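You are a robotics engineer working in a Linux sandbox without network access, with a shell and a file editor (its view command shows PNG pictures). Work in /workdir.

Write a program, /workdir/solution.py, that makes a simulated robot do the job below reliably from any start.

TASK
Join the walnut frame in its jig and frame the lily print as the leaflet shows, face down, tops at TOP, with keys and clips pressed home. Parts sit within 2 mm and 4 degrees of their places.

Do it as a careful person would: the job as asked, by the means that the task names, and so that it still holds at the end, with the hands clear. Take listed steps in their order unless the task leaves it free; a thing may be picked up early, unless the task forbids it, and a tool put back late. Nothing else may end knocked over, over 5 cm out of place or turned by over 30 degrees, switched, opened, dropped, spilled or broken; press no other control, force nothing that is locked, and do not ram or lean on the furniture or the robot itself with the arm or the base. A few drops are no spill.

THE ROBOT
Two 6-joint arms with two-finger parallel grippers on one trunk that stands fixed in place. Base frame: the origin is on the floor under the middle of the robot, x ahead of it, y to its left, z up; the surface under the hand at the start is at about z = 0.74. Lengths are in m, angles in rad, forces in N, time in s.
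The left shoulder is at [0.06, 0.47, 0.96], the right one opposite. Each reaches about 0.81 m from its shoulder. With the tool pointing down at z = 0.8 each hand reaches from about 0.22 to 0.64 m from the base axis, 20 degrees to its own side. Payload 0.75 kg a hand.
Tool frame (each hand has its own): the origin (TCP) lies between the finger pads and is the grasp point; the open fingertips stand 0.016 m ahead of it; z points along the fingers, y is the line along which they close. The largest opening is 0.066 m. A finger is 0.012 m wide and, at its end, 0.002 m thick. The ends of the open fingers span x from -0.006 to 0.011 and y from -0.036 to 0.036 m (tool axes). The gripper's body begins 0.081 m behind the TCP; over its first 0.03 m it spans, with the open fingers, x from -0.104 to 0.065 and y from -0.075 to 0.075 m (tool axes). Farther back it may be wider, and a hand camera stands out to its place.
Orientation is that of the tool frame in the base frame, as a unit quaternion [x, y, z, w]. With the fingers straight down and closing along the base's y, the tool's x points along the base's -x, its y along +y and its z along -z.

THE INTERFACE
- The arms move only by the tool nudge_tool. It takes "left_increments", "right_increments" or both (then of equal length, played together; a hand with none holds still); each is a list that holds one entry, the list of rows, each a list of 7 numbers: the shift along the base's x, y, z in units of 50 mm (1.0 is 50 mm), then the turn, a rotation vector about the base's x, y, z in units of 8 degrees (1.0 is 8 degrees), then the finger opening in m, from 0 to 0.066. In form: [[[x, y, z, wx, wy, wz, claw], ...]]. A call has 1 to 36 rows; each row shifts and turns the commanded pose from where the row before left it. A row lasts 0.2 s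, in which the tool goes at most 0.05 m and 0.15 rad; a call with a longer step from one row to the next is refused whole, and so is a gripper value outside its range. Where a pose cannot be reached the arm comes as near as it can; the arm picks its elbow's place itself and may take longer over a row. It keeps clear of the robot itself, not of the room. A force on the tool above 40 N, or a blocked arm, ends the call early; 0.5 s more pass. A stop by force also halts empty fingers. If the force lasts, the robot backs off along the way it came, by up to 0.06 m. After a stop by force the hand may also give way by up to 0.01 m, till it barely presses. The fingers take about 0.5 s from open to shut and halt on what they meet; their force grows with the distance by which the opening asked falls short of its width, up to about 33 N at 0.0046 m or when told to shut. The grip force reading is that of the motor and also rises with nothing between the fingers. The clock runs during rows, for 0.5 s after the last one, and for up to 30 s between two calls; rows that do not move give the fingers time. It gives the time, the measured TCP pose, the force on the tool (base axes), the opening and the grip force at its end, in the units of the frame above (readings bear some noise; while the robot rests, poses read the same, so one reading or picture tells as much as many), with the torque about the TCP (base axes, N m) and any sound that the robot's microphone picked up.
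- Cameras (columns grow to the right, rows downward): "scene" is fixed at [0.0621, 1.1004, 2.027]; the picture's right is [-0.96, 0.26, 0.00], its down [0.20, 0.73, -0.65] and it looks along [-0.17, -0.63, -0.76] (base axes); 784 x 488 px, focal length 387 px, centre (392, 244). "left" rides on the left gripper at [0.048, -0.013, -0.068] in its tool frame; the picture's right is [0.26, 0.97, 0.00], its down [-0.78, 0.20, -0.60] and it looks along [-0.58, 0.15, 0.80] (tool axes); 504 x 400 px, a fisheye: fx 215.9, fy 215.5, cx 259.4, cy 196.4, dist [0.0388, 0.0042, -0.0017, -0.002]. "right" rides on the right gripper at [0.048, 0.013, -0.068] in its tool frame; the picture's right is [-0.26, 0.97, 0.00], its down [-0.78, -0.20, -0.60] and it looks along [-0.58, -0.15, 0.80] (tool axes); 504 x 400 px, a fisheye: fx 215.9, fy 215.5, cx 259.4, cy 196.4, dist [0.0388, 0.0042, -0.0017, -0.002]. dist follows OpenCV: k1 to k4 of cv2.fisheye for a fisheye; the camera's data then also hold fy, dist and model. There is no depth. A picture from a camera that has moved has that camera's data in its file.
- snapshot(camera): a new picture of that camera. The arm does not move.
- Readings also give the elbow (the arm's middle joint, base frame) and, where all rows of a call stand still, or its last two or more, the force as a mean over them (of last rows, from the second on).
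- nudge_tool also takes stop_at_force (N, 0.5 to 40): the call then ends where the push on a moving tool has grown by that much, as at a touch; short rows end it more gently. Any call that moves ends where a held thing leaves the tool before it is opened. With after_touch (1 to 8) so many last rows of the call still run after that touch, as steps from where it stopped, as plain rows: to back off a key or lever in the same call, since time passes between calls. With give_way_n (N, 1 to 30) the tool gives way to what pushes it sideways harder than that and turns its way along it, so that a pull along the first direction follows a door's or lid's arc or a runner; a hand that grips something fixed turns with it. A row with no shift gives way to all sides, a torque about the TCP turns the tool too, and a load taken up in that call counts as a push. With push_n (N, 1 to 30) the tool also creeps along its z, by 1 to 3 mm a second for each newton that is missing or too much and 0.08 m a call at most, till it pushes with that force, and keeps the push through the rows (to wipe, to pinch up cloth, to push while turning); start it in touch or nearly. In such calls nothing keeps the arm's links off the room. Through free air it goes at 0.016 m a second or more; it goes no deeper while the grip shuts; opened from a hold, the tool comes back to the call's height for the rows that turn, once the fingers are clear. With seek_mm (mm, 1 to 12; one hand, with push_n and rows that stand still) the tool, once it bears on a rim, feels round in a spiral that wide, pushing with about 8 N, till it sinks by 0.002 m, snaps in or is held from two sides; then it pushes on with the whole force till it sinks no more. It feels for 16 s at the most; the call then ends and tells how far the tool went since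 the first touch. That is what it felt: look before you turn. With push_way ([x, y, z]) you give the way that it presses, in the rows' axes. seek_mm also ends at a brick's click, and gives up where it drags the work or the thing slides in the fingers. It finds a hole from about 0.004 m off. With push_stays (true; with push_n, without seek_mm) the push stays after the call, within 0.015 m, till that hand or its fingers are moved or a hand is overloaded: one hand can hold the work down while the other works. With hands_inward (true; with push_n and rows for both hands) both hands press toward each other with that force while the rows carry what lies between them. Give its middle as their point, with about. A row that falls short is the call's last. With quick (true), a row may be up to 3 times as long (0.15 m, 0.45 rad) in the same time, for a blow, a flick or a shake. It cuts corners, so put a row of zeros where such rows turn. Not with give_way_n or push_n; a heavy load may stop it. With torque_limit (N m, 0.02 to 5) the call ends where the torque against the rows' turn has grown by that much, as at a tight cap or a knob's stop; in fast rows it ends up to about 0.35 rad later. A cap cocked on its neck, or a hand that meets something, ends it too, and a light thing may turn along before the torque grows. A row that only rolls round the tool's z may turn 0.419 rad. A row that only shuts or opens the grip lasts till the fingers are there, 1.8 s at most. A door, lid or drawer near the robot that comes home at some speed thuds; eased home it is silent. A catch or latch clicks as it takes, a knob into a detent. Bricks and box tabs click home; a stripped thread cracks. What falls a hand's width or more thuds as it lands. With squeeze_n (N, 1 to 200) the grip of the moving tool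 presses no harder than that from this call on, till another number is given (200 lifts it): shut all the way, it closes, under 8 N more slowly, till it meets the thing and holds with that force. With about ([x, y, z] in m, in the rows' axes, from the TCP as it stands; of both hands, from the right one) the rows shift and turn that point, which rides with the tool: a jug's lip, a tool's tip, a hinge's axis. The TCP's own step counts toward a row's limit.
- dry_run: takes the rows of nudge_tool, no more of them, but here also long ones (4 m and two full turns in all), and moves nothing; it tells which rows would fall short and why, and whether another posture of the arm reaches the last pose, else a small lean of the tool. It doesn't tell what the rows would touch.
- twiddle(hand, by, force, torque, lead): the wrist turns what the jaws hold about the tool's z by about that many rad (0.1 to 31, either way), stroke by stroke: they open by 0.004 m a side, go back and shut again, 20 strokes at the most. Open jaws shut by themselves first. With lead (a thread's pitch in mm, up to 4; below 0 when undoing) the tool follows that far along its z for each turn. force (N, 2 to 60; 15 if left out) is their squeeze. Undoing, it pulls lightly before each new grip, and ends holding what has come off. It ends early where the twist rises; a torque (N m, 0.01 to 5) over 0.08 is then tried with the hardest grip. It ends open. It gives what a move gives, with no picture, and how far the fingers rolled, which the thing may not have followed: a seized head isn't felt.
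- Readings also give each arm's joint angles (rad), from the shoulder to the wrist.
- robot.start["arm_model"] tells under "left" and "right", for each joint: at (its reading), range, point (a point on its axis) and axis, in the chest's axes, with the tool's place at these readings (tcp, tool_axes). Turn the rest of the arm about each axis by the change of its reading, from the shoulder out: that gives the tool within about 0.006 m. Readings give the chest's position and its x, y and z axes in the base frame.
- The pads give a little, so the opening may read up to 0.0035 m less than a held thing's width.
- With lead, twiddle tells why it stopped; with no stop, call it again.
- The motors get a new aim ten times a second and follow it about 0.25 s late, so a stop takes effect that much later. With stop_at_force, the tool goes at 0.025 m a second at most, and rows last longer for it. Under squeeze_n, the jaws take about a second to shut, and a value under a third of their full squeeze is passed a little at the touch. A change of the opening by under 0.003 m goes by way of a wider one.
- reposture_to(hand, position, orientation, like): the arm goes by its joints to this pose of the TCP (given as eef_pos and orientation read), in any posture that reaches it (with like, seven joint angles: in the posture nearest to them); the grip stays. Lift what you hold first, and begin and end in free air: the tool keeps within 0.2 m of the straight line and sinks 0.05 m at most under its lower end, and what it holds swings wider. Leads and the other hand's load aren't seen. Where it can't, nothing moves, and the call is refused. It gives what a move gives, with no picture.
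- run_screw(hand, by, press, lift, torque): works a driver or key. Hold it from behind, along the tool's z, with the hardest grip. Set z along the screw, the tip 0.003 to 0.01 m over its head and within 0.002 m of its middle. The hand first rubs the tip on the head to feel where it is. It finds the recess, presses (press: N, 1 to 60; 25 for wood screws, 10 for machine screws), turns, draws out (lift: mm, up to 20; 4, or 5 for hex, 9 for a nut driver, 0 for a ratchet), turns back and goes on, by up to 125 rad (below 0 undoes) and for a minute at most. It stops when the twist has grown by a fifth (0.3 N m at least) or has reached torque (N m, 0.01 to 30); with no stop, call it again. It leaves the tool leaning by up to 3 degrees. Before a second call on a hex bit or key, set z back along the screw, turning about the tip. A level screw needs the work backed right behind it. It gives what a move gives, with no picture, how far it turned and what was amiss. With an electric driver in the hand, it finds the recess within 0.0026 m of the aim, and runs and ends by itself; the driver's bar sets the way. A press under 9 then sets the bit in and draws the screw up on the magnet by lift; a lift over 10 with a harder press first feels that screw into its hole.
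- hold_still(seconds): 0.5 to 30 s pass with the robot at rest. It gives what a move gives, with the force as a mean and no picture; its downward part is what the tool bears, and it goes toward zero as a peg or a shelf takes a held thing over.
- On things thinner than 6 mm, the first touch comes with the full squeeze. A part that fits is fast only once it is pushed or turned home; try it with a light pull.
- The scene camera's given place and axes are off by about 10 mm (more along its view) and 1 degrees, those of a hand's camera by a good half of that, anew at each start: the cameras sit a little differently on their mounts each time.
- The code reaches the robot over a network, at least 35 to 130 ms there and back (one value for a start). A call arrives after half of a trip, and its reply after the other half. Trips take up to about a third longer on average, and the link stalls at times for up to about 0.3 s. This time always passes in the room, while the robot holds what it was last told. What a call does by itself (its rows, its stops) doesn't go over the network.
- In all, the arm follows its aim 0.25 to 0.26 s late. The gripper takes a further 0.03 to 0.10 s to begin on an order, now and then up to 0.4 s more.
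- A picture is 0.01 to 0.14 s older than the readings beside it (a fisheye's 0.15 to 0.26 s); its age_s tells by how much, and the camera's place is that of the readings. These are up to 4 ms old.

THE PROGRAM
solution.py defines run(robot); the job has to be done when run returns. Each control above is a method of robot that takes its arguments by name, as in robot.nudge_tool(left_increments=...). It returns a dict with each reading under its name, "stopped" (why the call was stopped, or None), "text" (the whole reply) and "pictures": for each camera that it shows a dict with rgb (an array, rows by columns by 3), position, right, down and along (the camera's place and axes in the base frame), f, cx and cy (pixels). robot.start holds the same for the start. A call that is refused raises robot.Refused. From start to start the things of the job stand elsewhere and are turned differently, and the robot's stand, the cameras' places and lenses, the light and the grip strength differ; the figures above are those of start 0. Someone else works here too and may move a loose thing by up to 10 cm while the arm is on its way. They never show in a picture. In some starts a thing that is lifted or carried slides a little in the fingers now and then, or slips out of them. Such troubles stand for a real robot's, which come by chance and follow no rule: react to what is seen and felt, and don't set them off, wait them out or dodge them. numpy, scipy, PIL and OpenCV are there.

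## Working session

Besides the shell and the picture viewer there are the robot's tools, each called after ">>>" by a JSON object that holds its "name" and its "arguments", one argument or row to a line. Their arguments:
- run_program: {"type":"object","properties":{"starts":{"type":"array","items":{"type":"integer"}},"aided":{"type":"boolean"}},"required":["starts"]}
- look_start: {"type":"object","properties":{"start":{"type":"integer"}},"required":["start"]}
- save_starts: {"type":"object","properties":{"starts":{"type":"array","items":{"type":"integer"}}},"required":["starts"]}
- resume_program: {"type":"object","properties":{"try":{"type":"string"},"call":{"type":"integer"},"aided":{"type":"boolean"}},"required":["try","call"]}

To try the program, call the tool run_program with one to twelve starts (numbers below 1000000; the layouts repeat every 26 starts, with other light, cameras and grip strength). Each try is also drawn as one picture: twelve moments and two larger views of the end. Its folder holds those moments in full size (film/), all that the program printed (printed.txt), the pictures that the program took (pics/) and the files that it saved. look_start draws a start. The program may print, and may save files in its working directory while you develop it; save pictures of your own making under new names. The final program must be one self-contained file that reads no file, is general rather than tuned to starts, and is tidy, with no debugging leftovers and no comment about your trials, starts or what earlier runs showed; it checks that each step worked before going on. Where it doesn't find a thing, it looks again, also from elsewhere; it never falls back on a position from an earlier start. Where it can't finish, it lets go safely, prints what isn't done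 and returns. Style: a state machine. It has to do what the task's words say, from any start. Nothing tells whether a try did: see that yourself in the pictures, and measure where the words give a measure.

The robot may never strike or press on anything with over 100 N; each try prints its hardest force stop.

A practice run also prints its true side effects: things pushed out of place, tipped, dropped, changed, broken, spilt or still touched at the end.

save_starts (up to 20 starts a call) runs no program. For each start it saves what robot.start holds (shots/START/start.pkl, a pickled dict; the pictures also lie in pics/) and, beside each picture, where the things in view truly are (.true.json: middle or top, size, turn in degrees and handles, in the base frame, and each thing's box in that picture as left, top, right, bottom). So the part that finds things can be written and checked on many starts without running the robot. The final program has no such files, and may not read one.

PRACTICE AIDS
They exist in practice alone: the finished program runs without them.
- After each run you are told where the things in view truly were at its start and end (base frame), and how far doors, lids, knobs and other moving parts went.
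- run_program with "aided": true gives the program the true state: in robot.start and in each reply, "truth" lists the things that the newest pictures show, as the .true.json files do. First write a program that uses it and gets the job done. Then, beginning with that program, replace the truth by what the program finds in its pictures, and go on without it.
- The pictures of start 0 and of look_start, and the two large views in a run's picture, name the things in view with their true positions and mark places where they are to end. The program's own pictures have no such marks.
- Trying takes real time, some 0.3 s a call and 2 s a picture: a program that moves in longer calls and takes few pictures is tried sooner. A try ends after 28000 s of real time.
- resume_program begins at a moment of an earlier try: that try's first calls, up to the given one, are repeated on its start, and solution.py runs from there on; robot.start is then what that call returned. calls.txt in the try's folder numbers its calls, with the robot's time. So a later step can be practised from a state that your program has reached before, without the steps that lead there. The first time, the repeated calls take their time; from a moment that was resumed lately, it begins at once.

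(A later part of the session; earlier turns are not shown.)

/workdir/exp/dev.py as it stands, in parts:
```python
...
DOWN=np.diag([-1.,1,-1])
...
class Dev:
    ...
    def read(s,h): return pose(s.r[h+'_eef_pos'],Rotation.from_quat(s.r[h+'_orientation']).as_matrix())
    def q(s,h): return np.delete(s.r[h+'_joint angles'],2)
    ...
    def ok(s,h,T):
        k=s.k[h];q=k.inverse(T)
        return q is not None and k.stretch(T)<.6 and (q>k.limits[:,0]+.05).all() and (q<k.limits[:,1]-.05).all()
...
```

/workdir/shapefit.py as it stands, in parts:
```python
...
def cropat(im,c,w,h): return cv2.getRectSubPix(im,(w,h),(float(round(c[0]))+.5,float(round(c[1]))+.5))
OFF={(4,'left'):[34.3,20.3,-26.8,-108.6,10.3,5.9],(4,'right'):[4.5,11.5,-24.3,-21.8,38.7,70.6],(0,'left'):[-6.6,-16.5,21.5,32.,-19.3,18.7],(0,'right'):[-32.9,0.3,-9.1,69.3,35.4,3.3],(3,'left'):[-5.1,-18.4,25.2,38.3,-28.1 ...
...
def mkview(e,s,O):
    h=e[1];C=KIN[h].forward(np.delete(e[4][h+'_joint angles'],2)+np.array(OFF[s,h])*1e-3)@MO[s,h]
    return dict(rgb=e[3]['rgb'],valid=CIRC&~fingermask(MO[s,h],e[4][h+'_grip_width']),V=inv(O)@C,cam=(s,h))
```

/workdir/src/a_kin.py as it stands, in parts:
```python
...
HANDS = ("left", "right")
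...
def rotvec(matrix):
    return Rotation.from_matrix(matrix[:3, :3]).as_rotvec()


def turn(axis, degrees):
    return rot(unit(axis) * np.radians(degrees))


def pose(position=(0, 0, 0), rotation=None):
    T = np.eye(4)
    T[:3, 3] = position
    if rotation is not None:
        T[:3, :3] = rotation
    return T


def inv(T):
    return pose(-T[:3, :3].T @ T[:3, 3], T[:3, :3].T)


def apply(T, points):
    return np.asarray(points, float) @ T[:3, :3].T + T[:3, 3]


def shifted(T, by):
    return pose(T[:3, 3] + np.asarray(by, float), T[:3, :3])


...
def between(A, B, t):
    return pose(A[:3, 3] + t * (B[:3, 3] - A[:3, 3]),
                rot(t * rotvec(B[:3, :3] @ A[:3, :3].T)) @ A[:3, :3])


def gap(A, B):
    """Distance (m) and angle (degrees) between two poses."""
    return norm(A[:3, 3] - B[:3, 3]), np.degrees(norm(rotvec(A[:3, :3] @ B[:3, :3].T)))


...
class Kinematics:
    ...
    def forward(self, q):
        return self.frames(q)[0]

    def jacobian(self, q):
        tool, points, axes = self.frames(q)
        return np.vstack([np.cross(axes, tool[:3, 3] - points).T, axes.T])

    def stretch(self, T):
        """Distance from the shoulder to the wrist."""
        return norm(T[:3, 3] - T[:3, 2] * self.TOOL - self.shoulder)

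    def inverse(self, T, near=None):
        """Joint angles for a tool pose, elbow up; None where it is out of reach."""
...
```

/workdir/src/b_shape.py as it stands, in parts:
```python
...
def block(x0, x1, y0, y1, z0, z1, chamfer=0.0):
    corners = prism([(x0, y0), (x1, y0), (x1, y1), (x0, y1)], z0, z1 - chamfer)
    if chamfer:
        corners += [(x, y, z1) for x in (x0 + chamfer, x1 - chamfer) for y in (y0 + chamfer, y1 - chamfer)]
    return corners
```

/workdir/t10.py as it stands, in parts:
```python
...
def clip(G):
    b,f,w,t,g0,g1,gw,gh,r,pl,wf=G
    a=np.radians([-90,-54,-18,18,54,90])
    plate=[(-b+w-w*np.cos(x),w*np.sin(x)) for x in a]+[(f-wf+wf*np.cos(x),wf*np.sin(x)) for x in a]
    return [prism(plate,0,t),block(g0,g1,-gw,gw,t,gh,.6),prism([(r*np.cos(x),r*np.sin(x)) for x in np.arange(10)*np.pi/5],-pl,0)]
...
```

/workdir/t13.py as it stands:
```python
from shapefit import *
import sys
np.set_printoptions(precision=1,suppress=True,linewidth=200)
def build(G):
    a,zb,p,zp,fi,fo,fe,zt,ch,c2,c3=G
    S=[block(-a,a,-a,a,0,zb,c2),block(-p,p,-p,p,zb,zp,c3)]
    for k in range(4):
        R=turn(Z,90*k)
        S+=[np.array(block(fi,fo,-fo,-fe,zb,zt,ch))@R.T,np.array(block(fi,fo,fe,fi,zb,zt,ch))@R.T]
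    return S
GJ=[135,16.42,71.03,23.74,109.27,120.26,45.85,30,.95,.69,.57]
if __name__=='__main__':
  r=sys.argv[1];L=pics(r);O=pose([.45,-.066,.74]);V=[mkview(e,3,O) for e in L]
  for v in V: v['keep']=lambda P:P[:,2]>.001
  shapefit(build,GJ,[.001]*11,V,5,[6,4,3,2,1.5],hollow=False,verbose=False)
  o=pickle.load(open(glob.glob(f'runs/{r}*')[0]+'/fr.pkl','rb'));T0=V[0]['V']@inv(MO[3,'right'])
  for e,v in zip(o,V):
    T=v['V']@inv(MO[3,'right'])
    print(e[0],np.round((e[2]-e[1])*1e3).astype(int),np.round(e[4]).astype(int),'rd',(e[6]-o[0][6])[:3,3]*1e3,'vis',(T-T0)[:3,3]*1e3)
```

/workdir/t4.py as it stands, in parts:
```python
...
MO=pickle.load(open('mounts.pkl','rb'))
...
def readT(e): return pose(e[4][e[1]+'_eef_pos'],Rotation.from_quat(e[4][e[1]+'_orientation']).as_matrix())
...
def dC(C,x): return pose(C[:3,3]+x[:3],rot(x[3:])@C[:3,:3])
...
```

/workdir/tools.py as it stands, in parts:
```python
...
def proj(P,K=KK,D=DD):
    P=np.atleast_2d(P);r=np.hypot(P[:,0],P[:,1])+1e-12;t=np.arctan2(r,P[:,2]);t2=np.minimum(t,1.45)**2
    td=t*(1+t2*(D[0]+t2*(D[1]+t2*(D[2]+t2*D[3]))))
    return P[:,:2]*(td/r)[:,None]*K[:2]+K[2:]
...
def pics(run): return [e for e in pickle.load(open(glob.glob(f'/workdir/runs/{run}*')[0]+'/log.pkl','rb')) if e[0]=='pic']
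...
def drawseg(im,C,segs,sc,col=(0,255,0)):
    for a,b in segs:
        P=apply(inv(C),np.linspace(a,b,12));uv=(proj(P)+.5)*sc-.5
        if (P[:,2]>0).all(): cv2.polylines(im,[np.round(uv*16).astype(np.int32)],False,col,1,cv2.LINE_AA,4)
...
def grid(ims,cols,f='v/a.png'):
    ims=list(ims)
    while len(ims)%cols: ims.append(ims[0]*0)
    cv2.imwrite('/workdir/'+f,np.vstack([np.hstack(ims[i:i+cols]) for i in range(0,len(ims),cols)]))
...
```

```bash
cd /workdir && python3 t13.py 010
```

```text
0 [ 1  6 16  0  1  3] [-10 -10   0] rd [0. 0. 0.] vis [0. 0. 0.]
zero [ 1  8 16  0  1  1] [-9 -9  1] rd [ 0.3  0.3 -0.1] vis [ 3.   1.7 -5.1]
zero [ 1  8 16  0  1  1] [-9 -8  1] rd [ 0.5  0.4 -0.1] vis [ 3.1  1.8 -5.1]
zero [ 1  8 14  0  1  1] [-8 -7  1] rd [ 0.7  0.5 -0.1] vis [ 3.2  1.9 -5.1]
zero [ 1  8 14  0 -1  1] [-7 -6  1] rd [ 0.8  0.6 -0.1] vis [ 3.3  1.9 -5.1]
zero [ 1  8 14  0 -1  1] [-6 -7  2] rd [ 0.9  0.7 -0.1] vis [ 3.4  2.  -5.1]
tiny [ 1  8 14  0 -1  1] [-6 -6  1] rd [ 1.   0.8 -0.2] vis [ 3.5  2.1 -5.1]
tiny [ 1  8 13  0 -1  1] [-6 -6  2] rd [ 1.   0.8 -0.2] vis [ 3.6  2.1 -5.2]
tiny [ 1  9 13  0 -1  1] [-6 -6  1] rd [ 1.1  0.9 -0.2] vis [ 3.7  2.2 -5.2]
tiny [ 1  9 13  0 -1  1] [-1 -1  2] rd [ 1.4  1.1 -0.2] vis [ 3.8  2.3 -5.3]
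tiny [ 1  9 13  0 -2  1] [-2 -2  2] rd [ 1.4  1.1 -0.3] vis [ 3.9  2.3 -5.4]
tiny [ 1  9 13  0 -2  1] [0 0 1] rd [ 1.4  1.1 -0.4] vis [ 3.9  2.2 -5.5]
1mrad [ 0  9 13 -1 -3  0] [-5 -5  0] rd [ 1.4  1.1 -0.4] vis [ 3.9  2.3 -5.5]
1mrad [-1  9 13 -2 -4 -1] [0 0 2] rd [ 1.4  1.1 -0.5] vis [ 3.9  2.3 -5.6]
1mrad [-2  9 13 -3 -5 -2] [-2 -3  1] rd [ 1.4  1.1 -0.6] vis [ 3.9  2.3 -5.6]
1mrad [-3  9 13 -4 -6 -3] [-3 -3  0] rd [ 1.4  1.1 -0.6] vis [ 3.9  2.3 -5.7]
1mrad [-4  9 13  2 -2 -4] [-6 -7  0] rd [-0.2  1.6 -0.7] vis [ 2.4  2.8 -5.7]
1mrad [-5  9 13  1 -3 -5] [-1 -1  0] rd [-0.4  1.7 -0.8] vis [ 2.3  2.9 -5.7]
1mrad [-4  9 13  0 -4 -4] [-2 -2  0] rd [-1.1  2.3 -0.8] vis [ 1.5  3.6 -5.7]
1mrad [-3 11 13 -1 -5 -3] [-7 -7  0] rd [-1.9  3.3 -0.7] vis [ 0.7  4.4 -5.8]
1mrad [-1 11 13 -2 -6 -2] [5 4 2] rd [-3.1  4.4 -0.9] vis [-0.2  5.3 -5.8]
1mrad [ 0 11 13 -3 -7 -2] [ 1 -1  0] rd [-3.6  4.7 -1. ] vis [-0.9  5.8 -6. ]
1mrad [-1 11  9  1  1 -3] [-10 -11   0] rd [-4.8  4.7 -0.1] vis [-2.6  5.8 -5.7]
1mrad [-2 11  9  0  0 -4] [-2 -2  2] rd [-4.8  4.8  0. ] vis [-2.3  6.2 -4.9]
1mrad [-1 11  9 -1 -3 -3] [2 2 3] rd [-5.8  5.8 -0.1] vis [-3.  7. -5.]
1mrad [-2 11  9 -2 -4 -4] [-1 -3  2] rd [-5.9  5.9 -0.2] vis [-3.2  7.2 -5.1]
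1mrad [ 0 11  9 -3 -5 -3] [3 3 2] rd [-6.4  6.7 -0.4] vis [-4.1  7.9 -5.3]
1mrad [-1 11  9  1 -4 -4] [-6 -8  0] rd [-7.7  7.4 -0.6] vis [-5.   8.5 -5.3]
same [  1   2  16  -3 -13   0] [2 2 3] rd [3.2 2.  2.3] vis [ 5.9  3.2 -2.5]
same [  1   4  11  -2 -13   0] [0 1 3] rd [3.5 3.6 2.9] vis [ 6.3  4.6 -2. ]
same [ 5 11 -3  0 -1 -2] [2 1 3] rd [2.9 4.8 2.3] vis [ 5.6  5.9 -2.3]
same [ 3  6  8 -2 -9 -2] [-2 -1  2] rd [3.3 3.5 2.4] vis [ 6.   4.7 -2.5]
same [ 3  8  4  0 -4  1] [2 2 3] rd [2.2 4.4 2.8] vis [ 5.2  5.6 -1.6]
same [  1  -8  35   0 -22  -2] [-5 -3  1] rd [1.3 0.8 2.2] vis [ 3.9  2.  -2.7]
slow [ 0  4 13 -3 -9  1] [-4 -5  1] rd [3.4 1.7 2. ] vis [ 6.1  3.  -3. ]
slow [-2  4 13 -3 -9  0] [-4 -4  1] rd [4.5 0.8 2. ] vis [ 7.2  2.  -2.8]
slow [-2  8  6 -3 -2  1] [-3 -4  2] rd [4.9 1.  2.4] vis [ 7.4  2.4 -2.4]
slow [-2  6  4 -3 -4 -2] [-1 -1  3] rd [5.  2.2 3.5] vis [ 7.7  3.3 -1.3]
slow [ 0  6  2 -2 -4 -2] [-1  0  2] rd [5.1 2.5 4.1] vis [ 7.6  3.8 -0.8]
slow [-2 11  4 -2 -4 -2] [-6 -7  0] rd [4.4 1.6 1.2] vis [ 7.3  3.  -3.3]
rep [ 1  8  1 -2 -2 -9] [0 0 3] rd [4.  3.5 4.1] vis [7.2 0.4 3.5]
rep [ 3  8  1 -5 -4 -2] [0 0 3] rd [4.2 4.1 3.8] vis [5.5 0.7 3.3]
rep [ 1  9 -3 -5  1 -7] [0 1 2] rd [4.5 3.8 4.1] vis [7.8 0.3 4.6]
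rep [ 3  8  1 -7 -4  1] [0 0 2] rd [4.4 4.  4.3] vis [7.  0.8 4.1]
rep [ 1  4  8 -3 -8 -7] [0 0 3] rd [4.2 3.4 4.2] vis [5.4 0.7 3.1]
```

```bash
cd /workdir && cat > exp/e6.py <<'E'
def run(robot):
    d=Dev(robot);rng=np.random.default_rng(1);out=[]
    for h in HANDS:
        T=pose([.36,.3*(1 if h=='left' else -1),1.03],DOWN)
        d.r=robot.reposture_to(hand=h,position=list(T[:3,3]),orientation=list(Rotation.from_matrix(T[:3,:3]).as_quat()));d.cmd[h]=T
    print(d.r['left_orientation'],d.r['left_joint angles'])
    def play(P):
        kw={}
        for h in HANDS:
            rows=[];A=d.cmd[h]
            for B in P[h]:
                rows.append([float(v) for v in list((B[:3,3]-A[:3,3])/.05)+list(np.degrees(rotvec(B[:3,:3]@A[:3,:3].T))/8)+[.066]]);A=B
            d.cmd[h]=A;kw[h+'_increments']=[rows]
        d.r=robot.nudge_tool(**kw)
    SAG=np.array([0,17,7.5,0,0,0])*1e-3;DB=np.array([2,12,7,2.5,2.3,2.5])*1e-3
    def now(h):
        k=d.k[h];return k.inverse(pose(d.r[h+'_eef_pos'],between(d.read(h),k.forward(d.q(h)),.5)[:3,:3]))
    for i in range(28):
        var=i%4;goal={}
        for h in HANDS:
            s=1 if h=='left' else -1
            while 1:
                T=pose([rng.uniform(.3,.36),rng.uniform(.1,.15),.86] if s>0 else [rng.uniform(.5,.68),-rng.uniform(.3,.4),.86],turn(Z,-s*rng.uniform(0,40))@turn(Y,rng.uniform(-30,0))@DOWN@turn(Z,rng.uniform(-20,20)))
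                if d.ok(h,T) and d.k[h].stretch(T)<.592: break
            goal[h]=T
        n=int(max(max(gap(d.cmd[h],goal[h])[0]/.035+1,gap(d.cmd[h],goal[h])[1]/7) for h in HANDS))+1
        play({h:[between(d.cmd[h],shifted(goal[h],[0,0,.03]),(j+1)/n) for j in range(n)] for h in HANDS})
        I={h:np.zeros(6) for h in HANDS};E=[]
        for it in range(7):
            P={}
            for h in HANDS:
                k=d.k[h];q=now(h);qt=k.inverse(goal[h]);ep=goal[h][:3,3]-d.r[h+'_eef_pos']
                if var>=2 and it>0:
                    J=k.jacobian(q)[:3];W=np.diag([1,.3,.3,1,4,0]);qt=q+W@J.T@np.linalg.solve(J@W@J.T,ep)
                e=qt-q;push=DB*np.clip(e/.001,-1,1)
                if it==0: P[h]=[k.forward(q+e*t-SAG+push) for t in(.4,.7,.9,.97,1,1)]+[k.forward(qt-SAG)]
                elif var in(0,2): P[h]=[k.forward(qt-SAG+push)]*2+[k.forward(qt-SAG)]
                elif var==3: P[h]=[k.forward(qt-SAG+push*.6)]
                else:
                    I[h][:3]+=.5*ep;P[h]=[shifted(k.forward(qt-SAG),I[h][:3]+ep*.5)]
            play(P);E.append([np.array(d.r[h+'_eef_pos'])-goal[h][:3,3] for h in HANDS])
        out.append((var,np.array(E),[d.k[h].stretch(goal[h]) for h in HANDS]))
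    pickle.dump(out,open('fr.pkl','wb'))
    for v in range(4):
        E=np.array([o[1] for o in out if o[0]==v])*1e3
        for j in(0,1): print(v,j,np.sqrt((E[:,:,j,:2]**2).sum(2).mean(0)).round(1),np.sqrt((E[:,:,j,2]**2).mean(0)).round(1))
E
cat src/a_kin.py exp/dev.py exp/e6.py > solution.py
```

```text
(no output)
```

>>> {"name": "run_program", "arguments": {
  "starts": [5],
  "aided": true
}}

```text
start 5: the program ran to its end; ended at 274 s after 226 calls; force stops 0; side effects: none; picture: runs/011_start5/film.png
truly, at the start (base frame, m): mitred rail middle [0.603, -0.262, 0.763], turned 6.0 degrees; mitred rail middle [0.609, -0.321, 0.763], turned 6.0 degrees; mitred rail middle [0.616, -0.381, 0.763], turned 6.0 degrees; mitred rail middle [0.532, -0.561, 0.752], turned -158.0 degrees; acrylic pane middle [0.547, 0.249, 0.831], turned -90.0 degrees; lily pond print middle [0.61, 0.249, 0.831], turned -90.0 degrees; hardboard back middle [0.676, 0.249, 0.831], turned -90.0 degrees; dovetail key middle [0.427, 0.396, 0.748], turned 18.0 degrees; retaining clip middle [0.518, 0.332, 0.756], turned 2.0 degrees; dovetail key middle [0.346, 0.3, 0.748], turned 134.0 degrees; retaining clip middle [0.479, 0.274, 0.761], turned -90.0 degrees; dovetail key middle [0.344, 0.224, 0.748], turned 169.0 degrees; retaining clip middle [0.479, 0.224, 0.761], turned -90.0 degrees; dovetail key middle [0.366, 0.186, 0.748], turned 111.0 degrees; retaining clip middle [0.509, 0.163, 0.758], turned 179.0 degrees; sheet board middle [0.545, 0.249, 0.756], turned -90.0 degrees
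truly, at the end (base frame, m): mitred rail middle [0.603, -0.262, 0.763], turned 6.0 degrees; mitred rail middle [0.609, -0.321, 0.763], turned 6.0 degrees; mitred rail middle [0.616, -0.381, 0.763], turned 6.0 degrees; mitred rail middle [0.532, -0.561, 0.752], turned -158.0 degrees; acrylic pane middle [0.547, 0.249, 0.831], turned -90.0 degrees; lily pond print middle [0.61, 0.249, 0.831], turned -90.0 degrees; hardboard back middle [0.676, 0.249, 0.831], turned -90.0 degrees; dovetail key middle [0.427, 0.396, 0.748], turned 18.0 degrees; retaining clip middle [0.518, 0.332, 0.756], turned 2.0 degrees; dovetail key middle [0.346, 0.3, 0.748], turned 134.0 degrees; retaining clip middle [0.479, 0.274, 0.761], turned -90.0 degrees; dovetail key middle [0.344, 0.224, 0.748], turned 169.0 degrees; retaining clip middle [0.479, 0.224, 0.761], turned -90.0 degrees; dovetail key middle [0.366, 0.186, 0.748], turned 111.0 degrees; retaining clip middle [0.509, 0.163, 0.758], turned 179.0 degrees; moulding board middle [0.613, -0.351, 0.745], turned -84.0 degrees
[0.0, 1.0, 0.005, -0.009] [0.517, -0.023, 0.0, 1.723, 0.0, 1.461, 0.515]
0 0 [1.3 1.1 0.7 0.7 0.7 0.6 0.8] [0.8 0.9 0.9 0.5 0.3 0.4 0.5]
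0 1 [2.4 1.8 1.7 1.8 1.6 1.6 2.2] [1.9 1.6 1.7 1.7 1.7 1.6 2.3]
1 0 [1.1 0.8 0.8 0.7 0.6 0.6 0.7] [0.8 0.8 0.9 0.8 0.7 0.6 0.7]
1 1 [2.6 1.3 0.9 0.7 0.8 0.6 0.3] [2.  2.9 2.  1.3 1.4 0.9 0.7]
2 0 [1.2 0.9 0.8 0.7 1.  0.7 0.8] [1.  0.6 0.5 0.6 0.6 0.9 0.6]
2 1 [2.5 1.3 1.7 1.2 1.7 1.6 1.1] [3.3 1.9 2.9 2.1 2.8 3.  2.6]
3 0 [1.  0.9 0.8 0.9 0.7 0.6 0.6] [1.1 1.  0.8 0.7 0.6 0.6 0.5]
3 1 [2.6 1.2 1.1 0.8 0.8 0.8 0.7] [1.5 1.2 1.1 1.  0.8 0.8 0.7]
```

```bash
cd /workdir && cat > t14.py <<'E'
from shapefit import *
np.set_printoptions(precision=1,suppress=True,linewidth=200)
V=pickle.load(open('cal2.pkl','rb'))
for s in(0,3,4):
  for h in HANDS:
    W=[v for v in V if v['cam']==(s,h)];k=KIN[h]
    Q=[]
    for v in W:
        e=v['e'];R=readT(e);Q.append(k.inverse(pose(R[:3,3],between(R,k.forward(np.delete(e[4][h+'_joint angles'],2)),.5)[:3,:3])))
    for name,sig in(('off',[.1]*6+[1e-6]*6+[.002]*3+[1e-6]*3),('off+mount',[.1]*6+[1e-6]*6+[.004]*3+[.01]*3),('sep',[.1]*6+[.1]*6+[.002]*3+[1e-6]*3)):
        sig=np.array(sig)
        def res(x):
            r=[]
            for v,q in zip(W,Q):
                T=k.forward(q+x[:6]);T[:3,3]=k.forward(q+x[:6]+x[6:12])[:3,3]
                C=T@dC(MO[s,h],x[12:]);M=v['J']@v['V']
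                r.append(np.r_[(C-M)[:3,3]/.0005,rotvec(C[:3,:3]@M[:3,:3].T)/.002])
            return np.r_[np.ravel(r),x/sig]
        o=least_squares(res,np.zeros(18),loss='soft_l1',x_scale=sig);r=o.fun[:-18].reshape(-1,6)
        print(s,h,name,len(W),np.round(o.x*1e3).astype(int),np.median(np.abs(r),0)*[.5,.5,.5,2,2,2]*1.5,round(o.cost))
print(np.std(Q,0))
E
python3 t14.py
```

```text
0 left off 14 [ -7 -16  21  31 -19  18   0   0   0   0   0   0   0   0   0   0   0   0] [1.1 0.4 0.9 2.4 3.  2.6] 54
0 left off+mount 14 [ -6 -15  20  31 -18  19   0   0   0   0   0   0   0   0   0   3  -1   0] [1.1 0.4 0.9 1.3 3.6 2. ] 49
0 left sep 14 [-15   2  -1  33 -16  10   9   0  -3  -4  16   0   0   0  -4   0   0   0] [0.7 0.6 0.4 1.9 2.7 1.6] 36
0 right off 14 [-33  -1  -7  70  35   1   0   0   0   0   0   0  -1   0   0   0   0   0] [0.9 1.  0.3 3.6 1.9 1.6] 186
0 right off+mount 14 [-33  -1  -7  70  34   1   0   0   0   0   0   0  -1   0   0   0   1   0] [0.9 1.  0.3 4.  2.4 1.8] 186
0 right sep 14 [-22  -4  -4  69  34  13 -10   1   0  -4  -4   0  -1   0   0   0   0   0] [0.8 0.8 0.2 1.9 1.8 1. ] 174
3 left off 14 [ -5 -22  29  38 -31 -16   0   0   0   0   0   0   1   0   1   0   0   0] [0.9 0.7 0.3 3.  2.8 3.5] 58
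3 left off+mount 14 [ -5 -21  27  38 -29 -15   0   0   0   0   0   0   1   0   1   2  -3   0] [0.8 0.7 0.3 1.5 1.2 3.1] 46
3 left sep 14 [-13  -5   1  39 -20 -22   9   0   6  -3   7   0   0   0  -3   0   0   0] [0.9 0.7 0.3 2.3 1.6 1.5] 36
3 right off 14 [-22 -21  24  73 -20  20   0   0   0   0   0   0   0   0   1   0   0   0] [0.6 0.8 1.  2.6 1.8 2.7] 66
3 right off+mount 14 [-22 -21  24  72 -20  21   0   0   0   0   0   0   0   0   1  -1  -1   0] [0.6 0.8 1.  2.  2.3 2.8] 64
3 right sep 14 [-22  -9   0  73  -9  21  -1   2  11   1   1   0   0   1  -3   0   0   0] [1.  0.5 0.6 2.4 1.2 1.1] 35
4 left off 14 [  36   33  -46 -112   22    8    0    0    0    0    0    0   -1    0   -2    0    0    0] [1.7 1.4 0.8 1.9 5.5 5.9] 125
4 left off+mount 14 [  36   35  -47 -112   24    8    0    0    0    0    0    0   -1    0   -3    2   -3    0] [1.8 1.4 0.7 2.1 3.1 7.1] 117
4 left sep 14 [  14   13    0 -108   -3  -12   22   -1  -14   -3   -5    0   -1    0    2    0    0    0] [0.8 0.6 1.2 1.7 3.7 1.3] 53
4 right off 14 [  4  13 -26 -21  40  69   0   0   0   0   0   0   0   0   0   0   0   0] [0.6 0.3 0.5 2.5 2.8 2.1] 34
4 right off+mount 14 [  4  13 -27 -21  41  69   0   0   0   0   0   0   0   0   0   1  -1   1] [0.6 0.3 0.5 1.9 2.8 1.9] 33
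4 right sep 14 [  9   5 -15 -21  38  74  -3   8 -12  -9   3   0   0   0   0   0   0   0] [0.6 0.4 0.5 2.1 2.2 1.4] 24
[0.1 0.2 0.4 0.5 0.4 1.2]
```

```bash
cd /workdir && cat > t15.py <<'E'
from shapefit import *
L=pics('005');print([(i,e[1][0],e[2]) for i,e in enumerate(L)])
def box(x0,x1,y0,y1,z0,z1):
    c=np.array(block(x0,x1,y0,y1,z0,z1))*1e-3
    return [(c[i],c[j]) for i in range(8) for j in range(i) if (np.abs(c[i]-c[j])>1e-9).sum()==1]
ims=[]
for e in L:
    if e[2]=='fing': continue
    h=e[1];o='left' if h=='right' else 'right'
    v=mkview(e,4,pose());T=KIN[o].forward(np.delete(e[4][o+'_joint angles'],2)+np.array(OFF[4,o])*1e-3)
    im=up((255*(v['rgb']/255.)**.5).astype(np.uint8),2);y=MO[4,o][1,3]*1e3
    for b,c in(((-30,35,-76,76,-125,-81),(0,255,0)),((-106,0,-28,28,-135,-78),(0,255,255)),((28,68,y-20,y+20,-110,-62),(0,0,255)),((-35,35,-35,35,-220,-125),(255,255,0))):
        drawseg(im,v['V'],[(apply(T,a),apply(T,b)) for a,b in box(*b)],2,c)
    ims.append(cropat(im,proj(apply(inv(v['V'])@T,[[0,0,-.09]]))[0]*2,560,560))
grid(ims[:6],3)
E
python3 t15.py
```

```text
[(0, 'r', 'fing'), (1, 'r', 'fing'), (2, 'r', 'fing'), (3, 'r', 'fing'), (4, 'r', 'fing'), (5, 'r', 'fing'), (6, 'r', 'fing'), (7, 'r', 'push'), (8, 'r', 'push'), (9, 'r', 'grip'), (10, 'r', 'grip'), (11, 'r', 'grip'), (12, 'r', 'grip')]
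```

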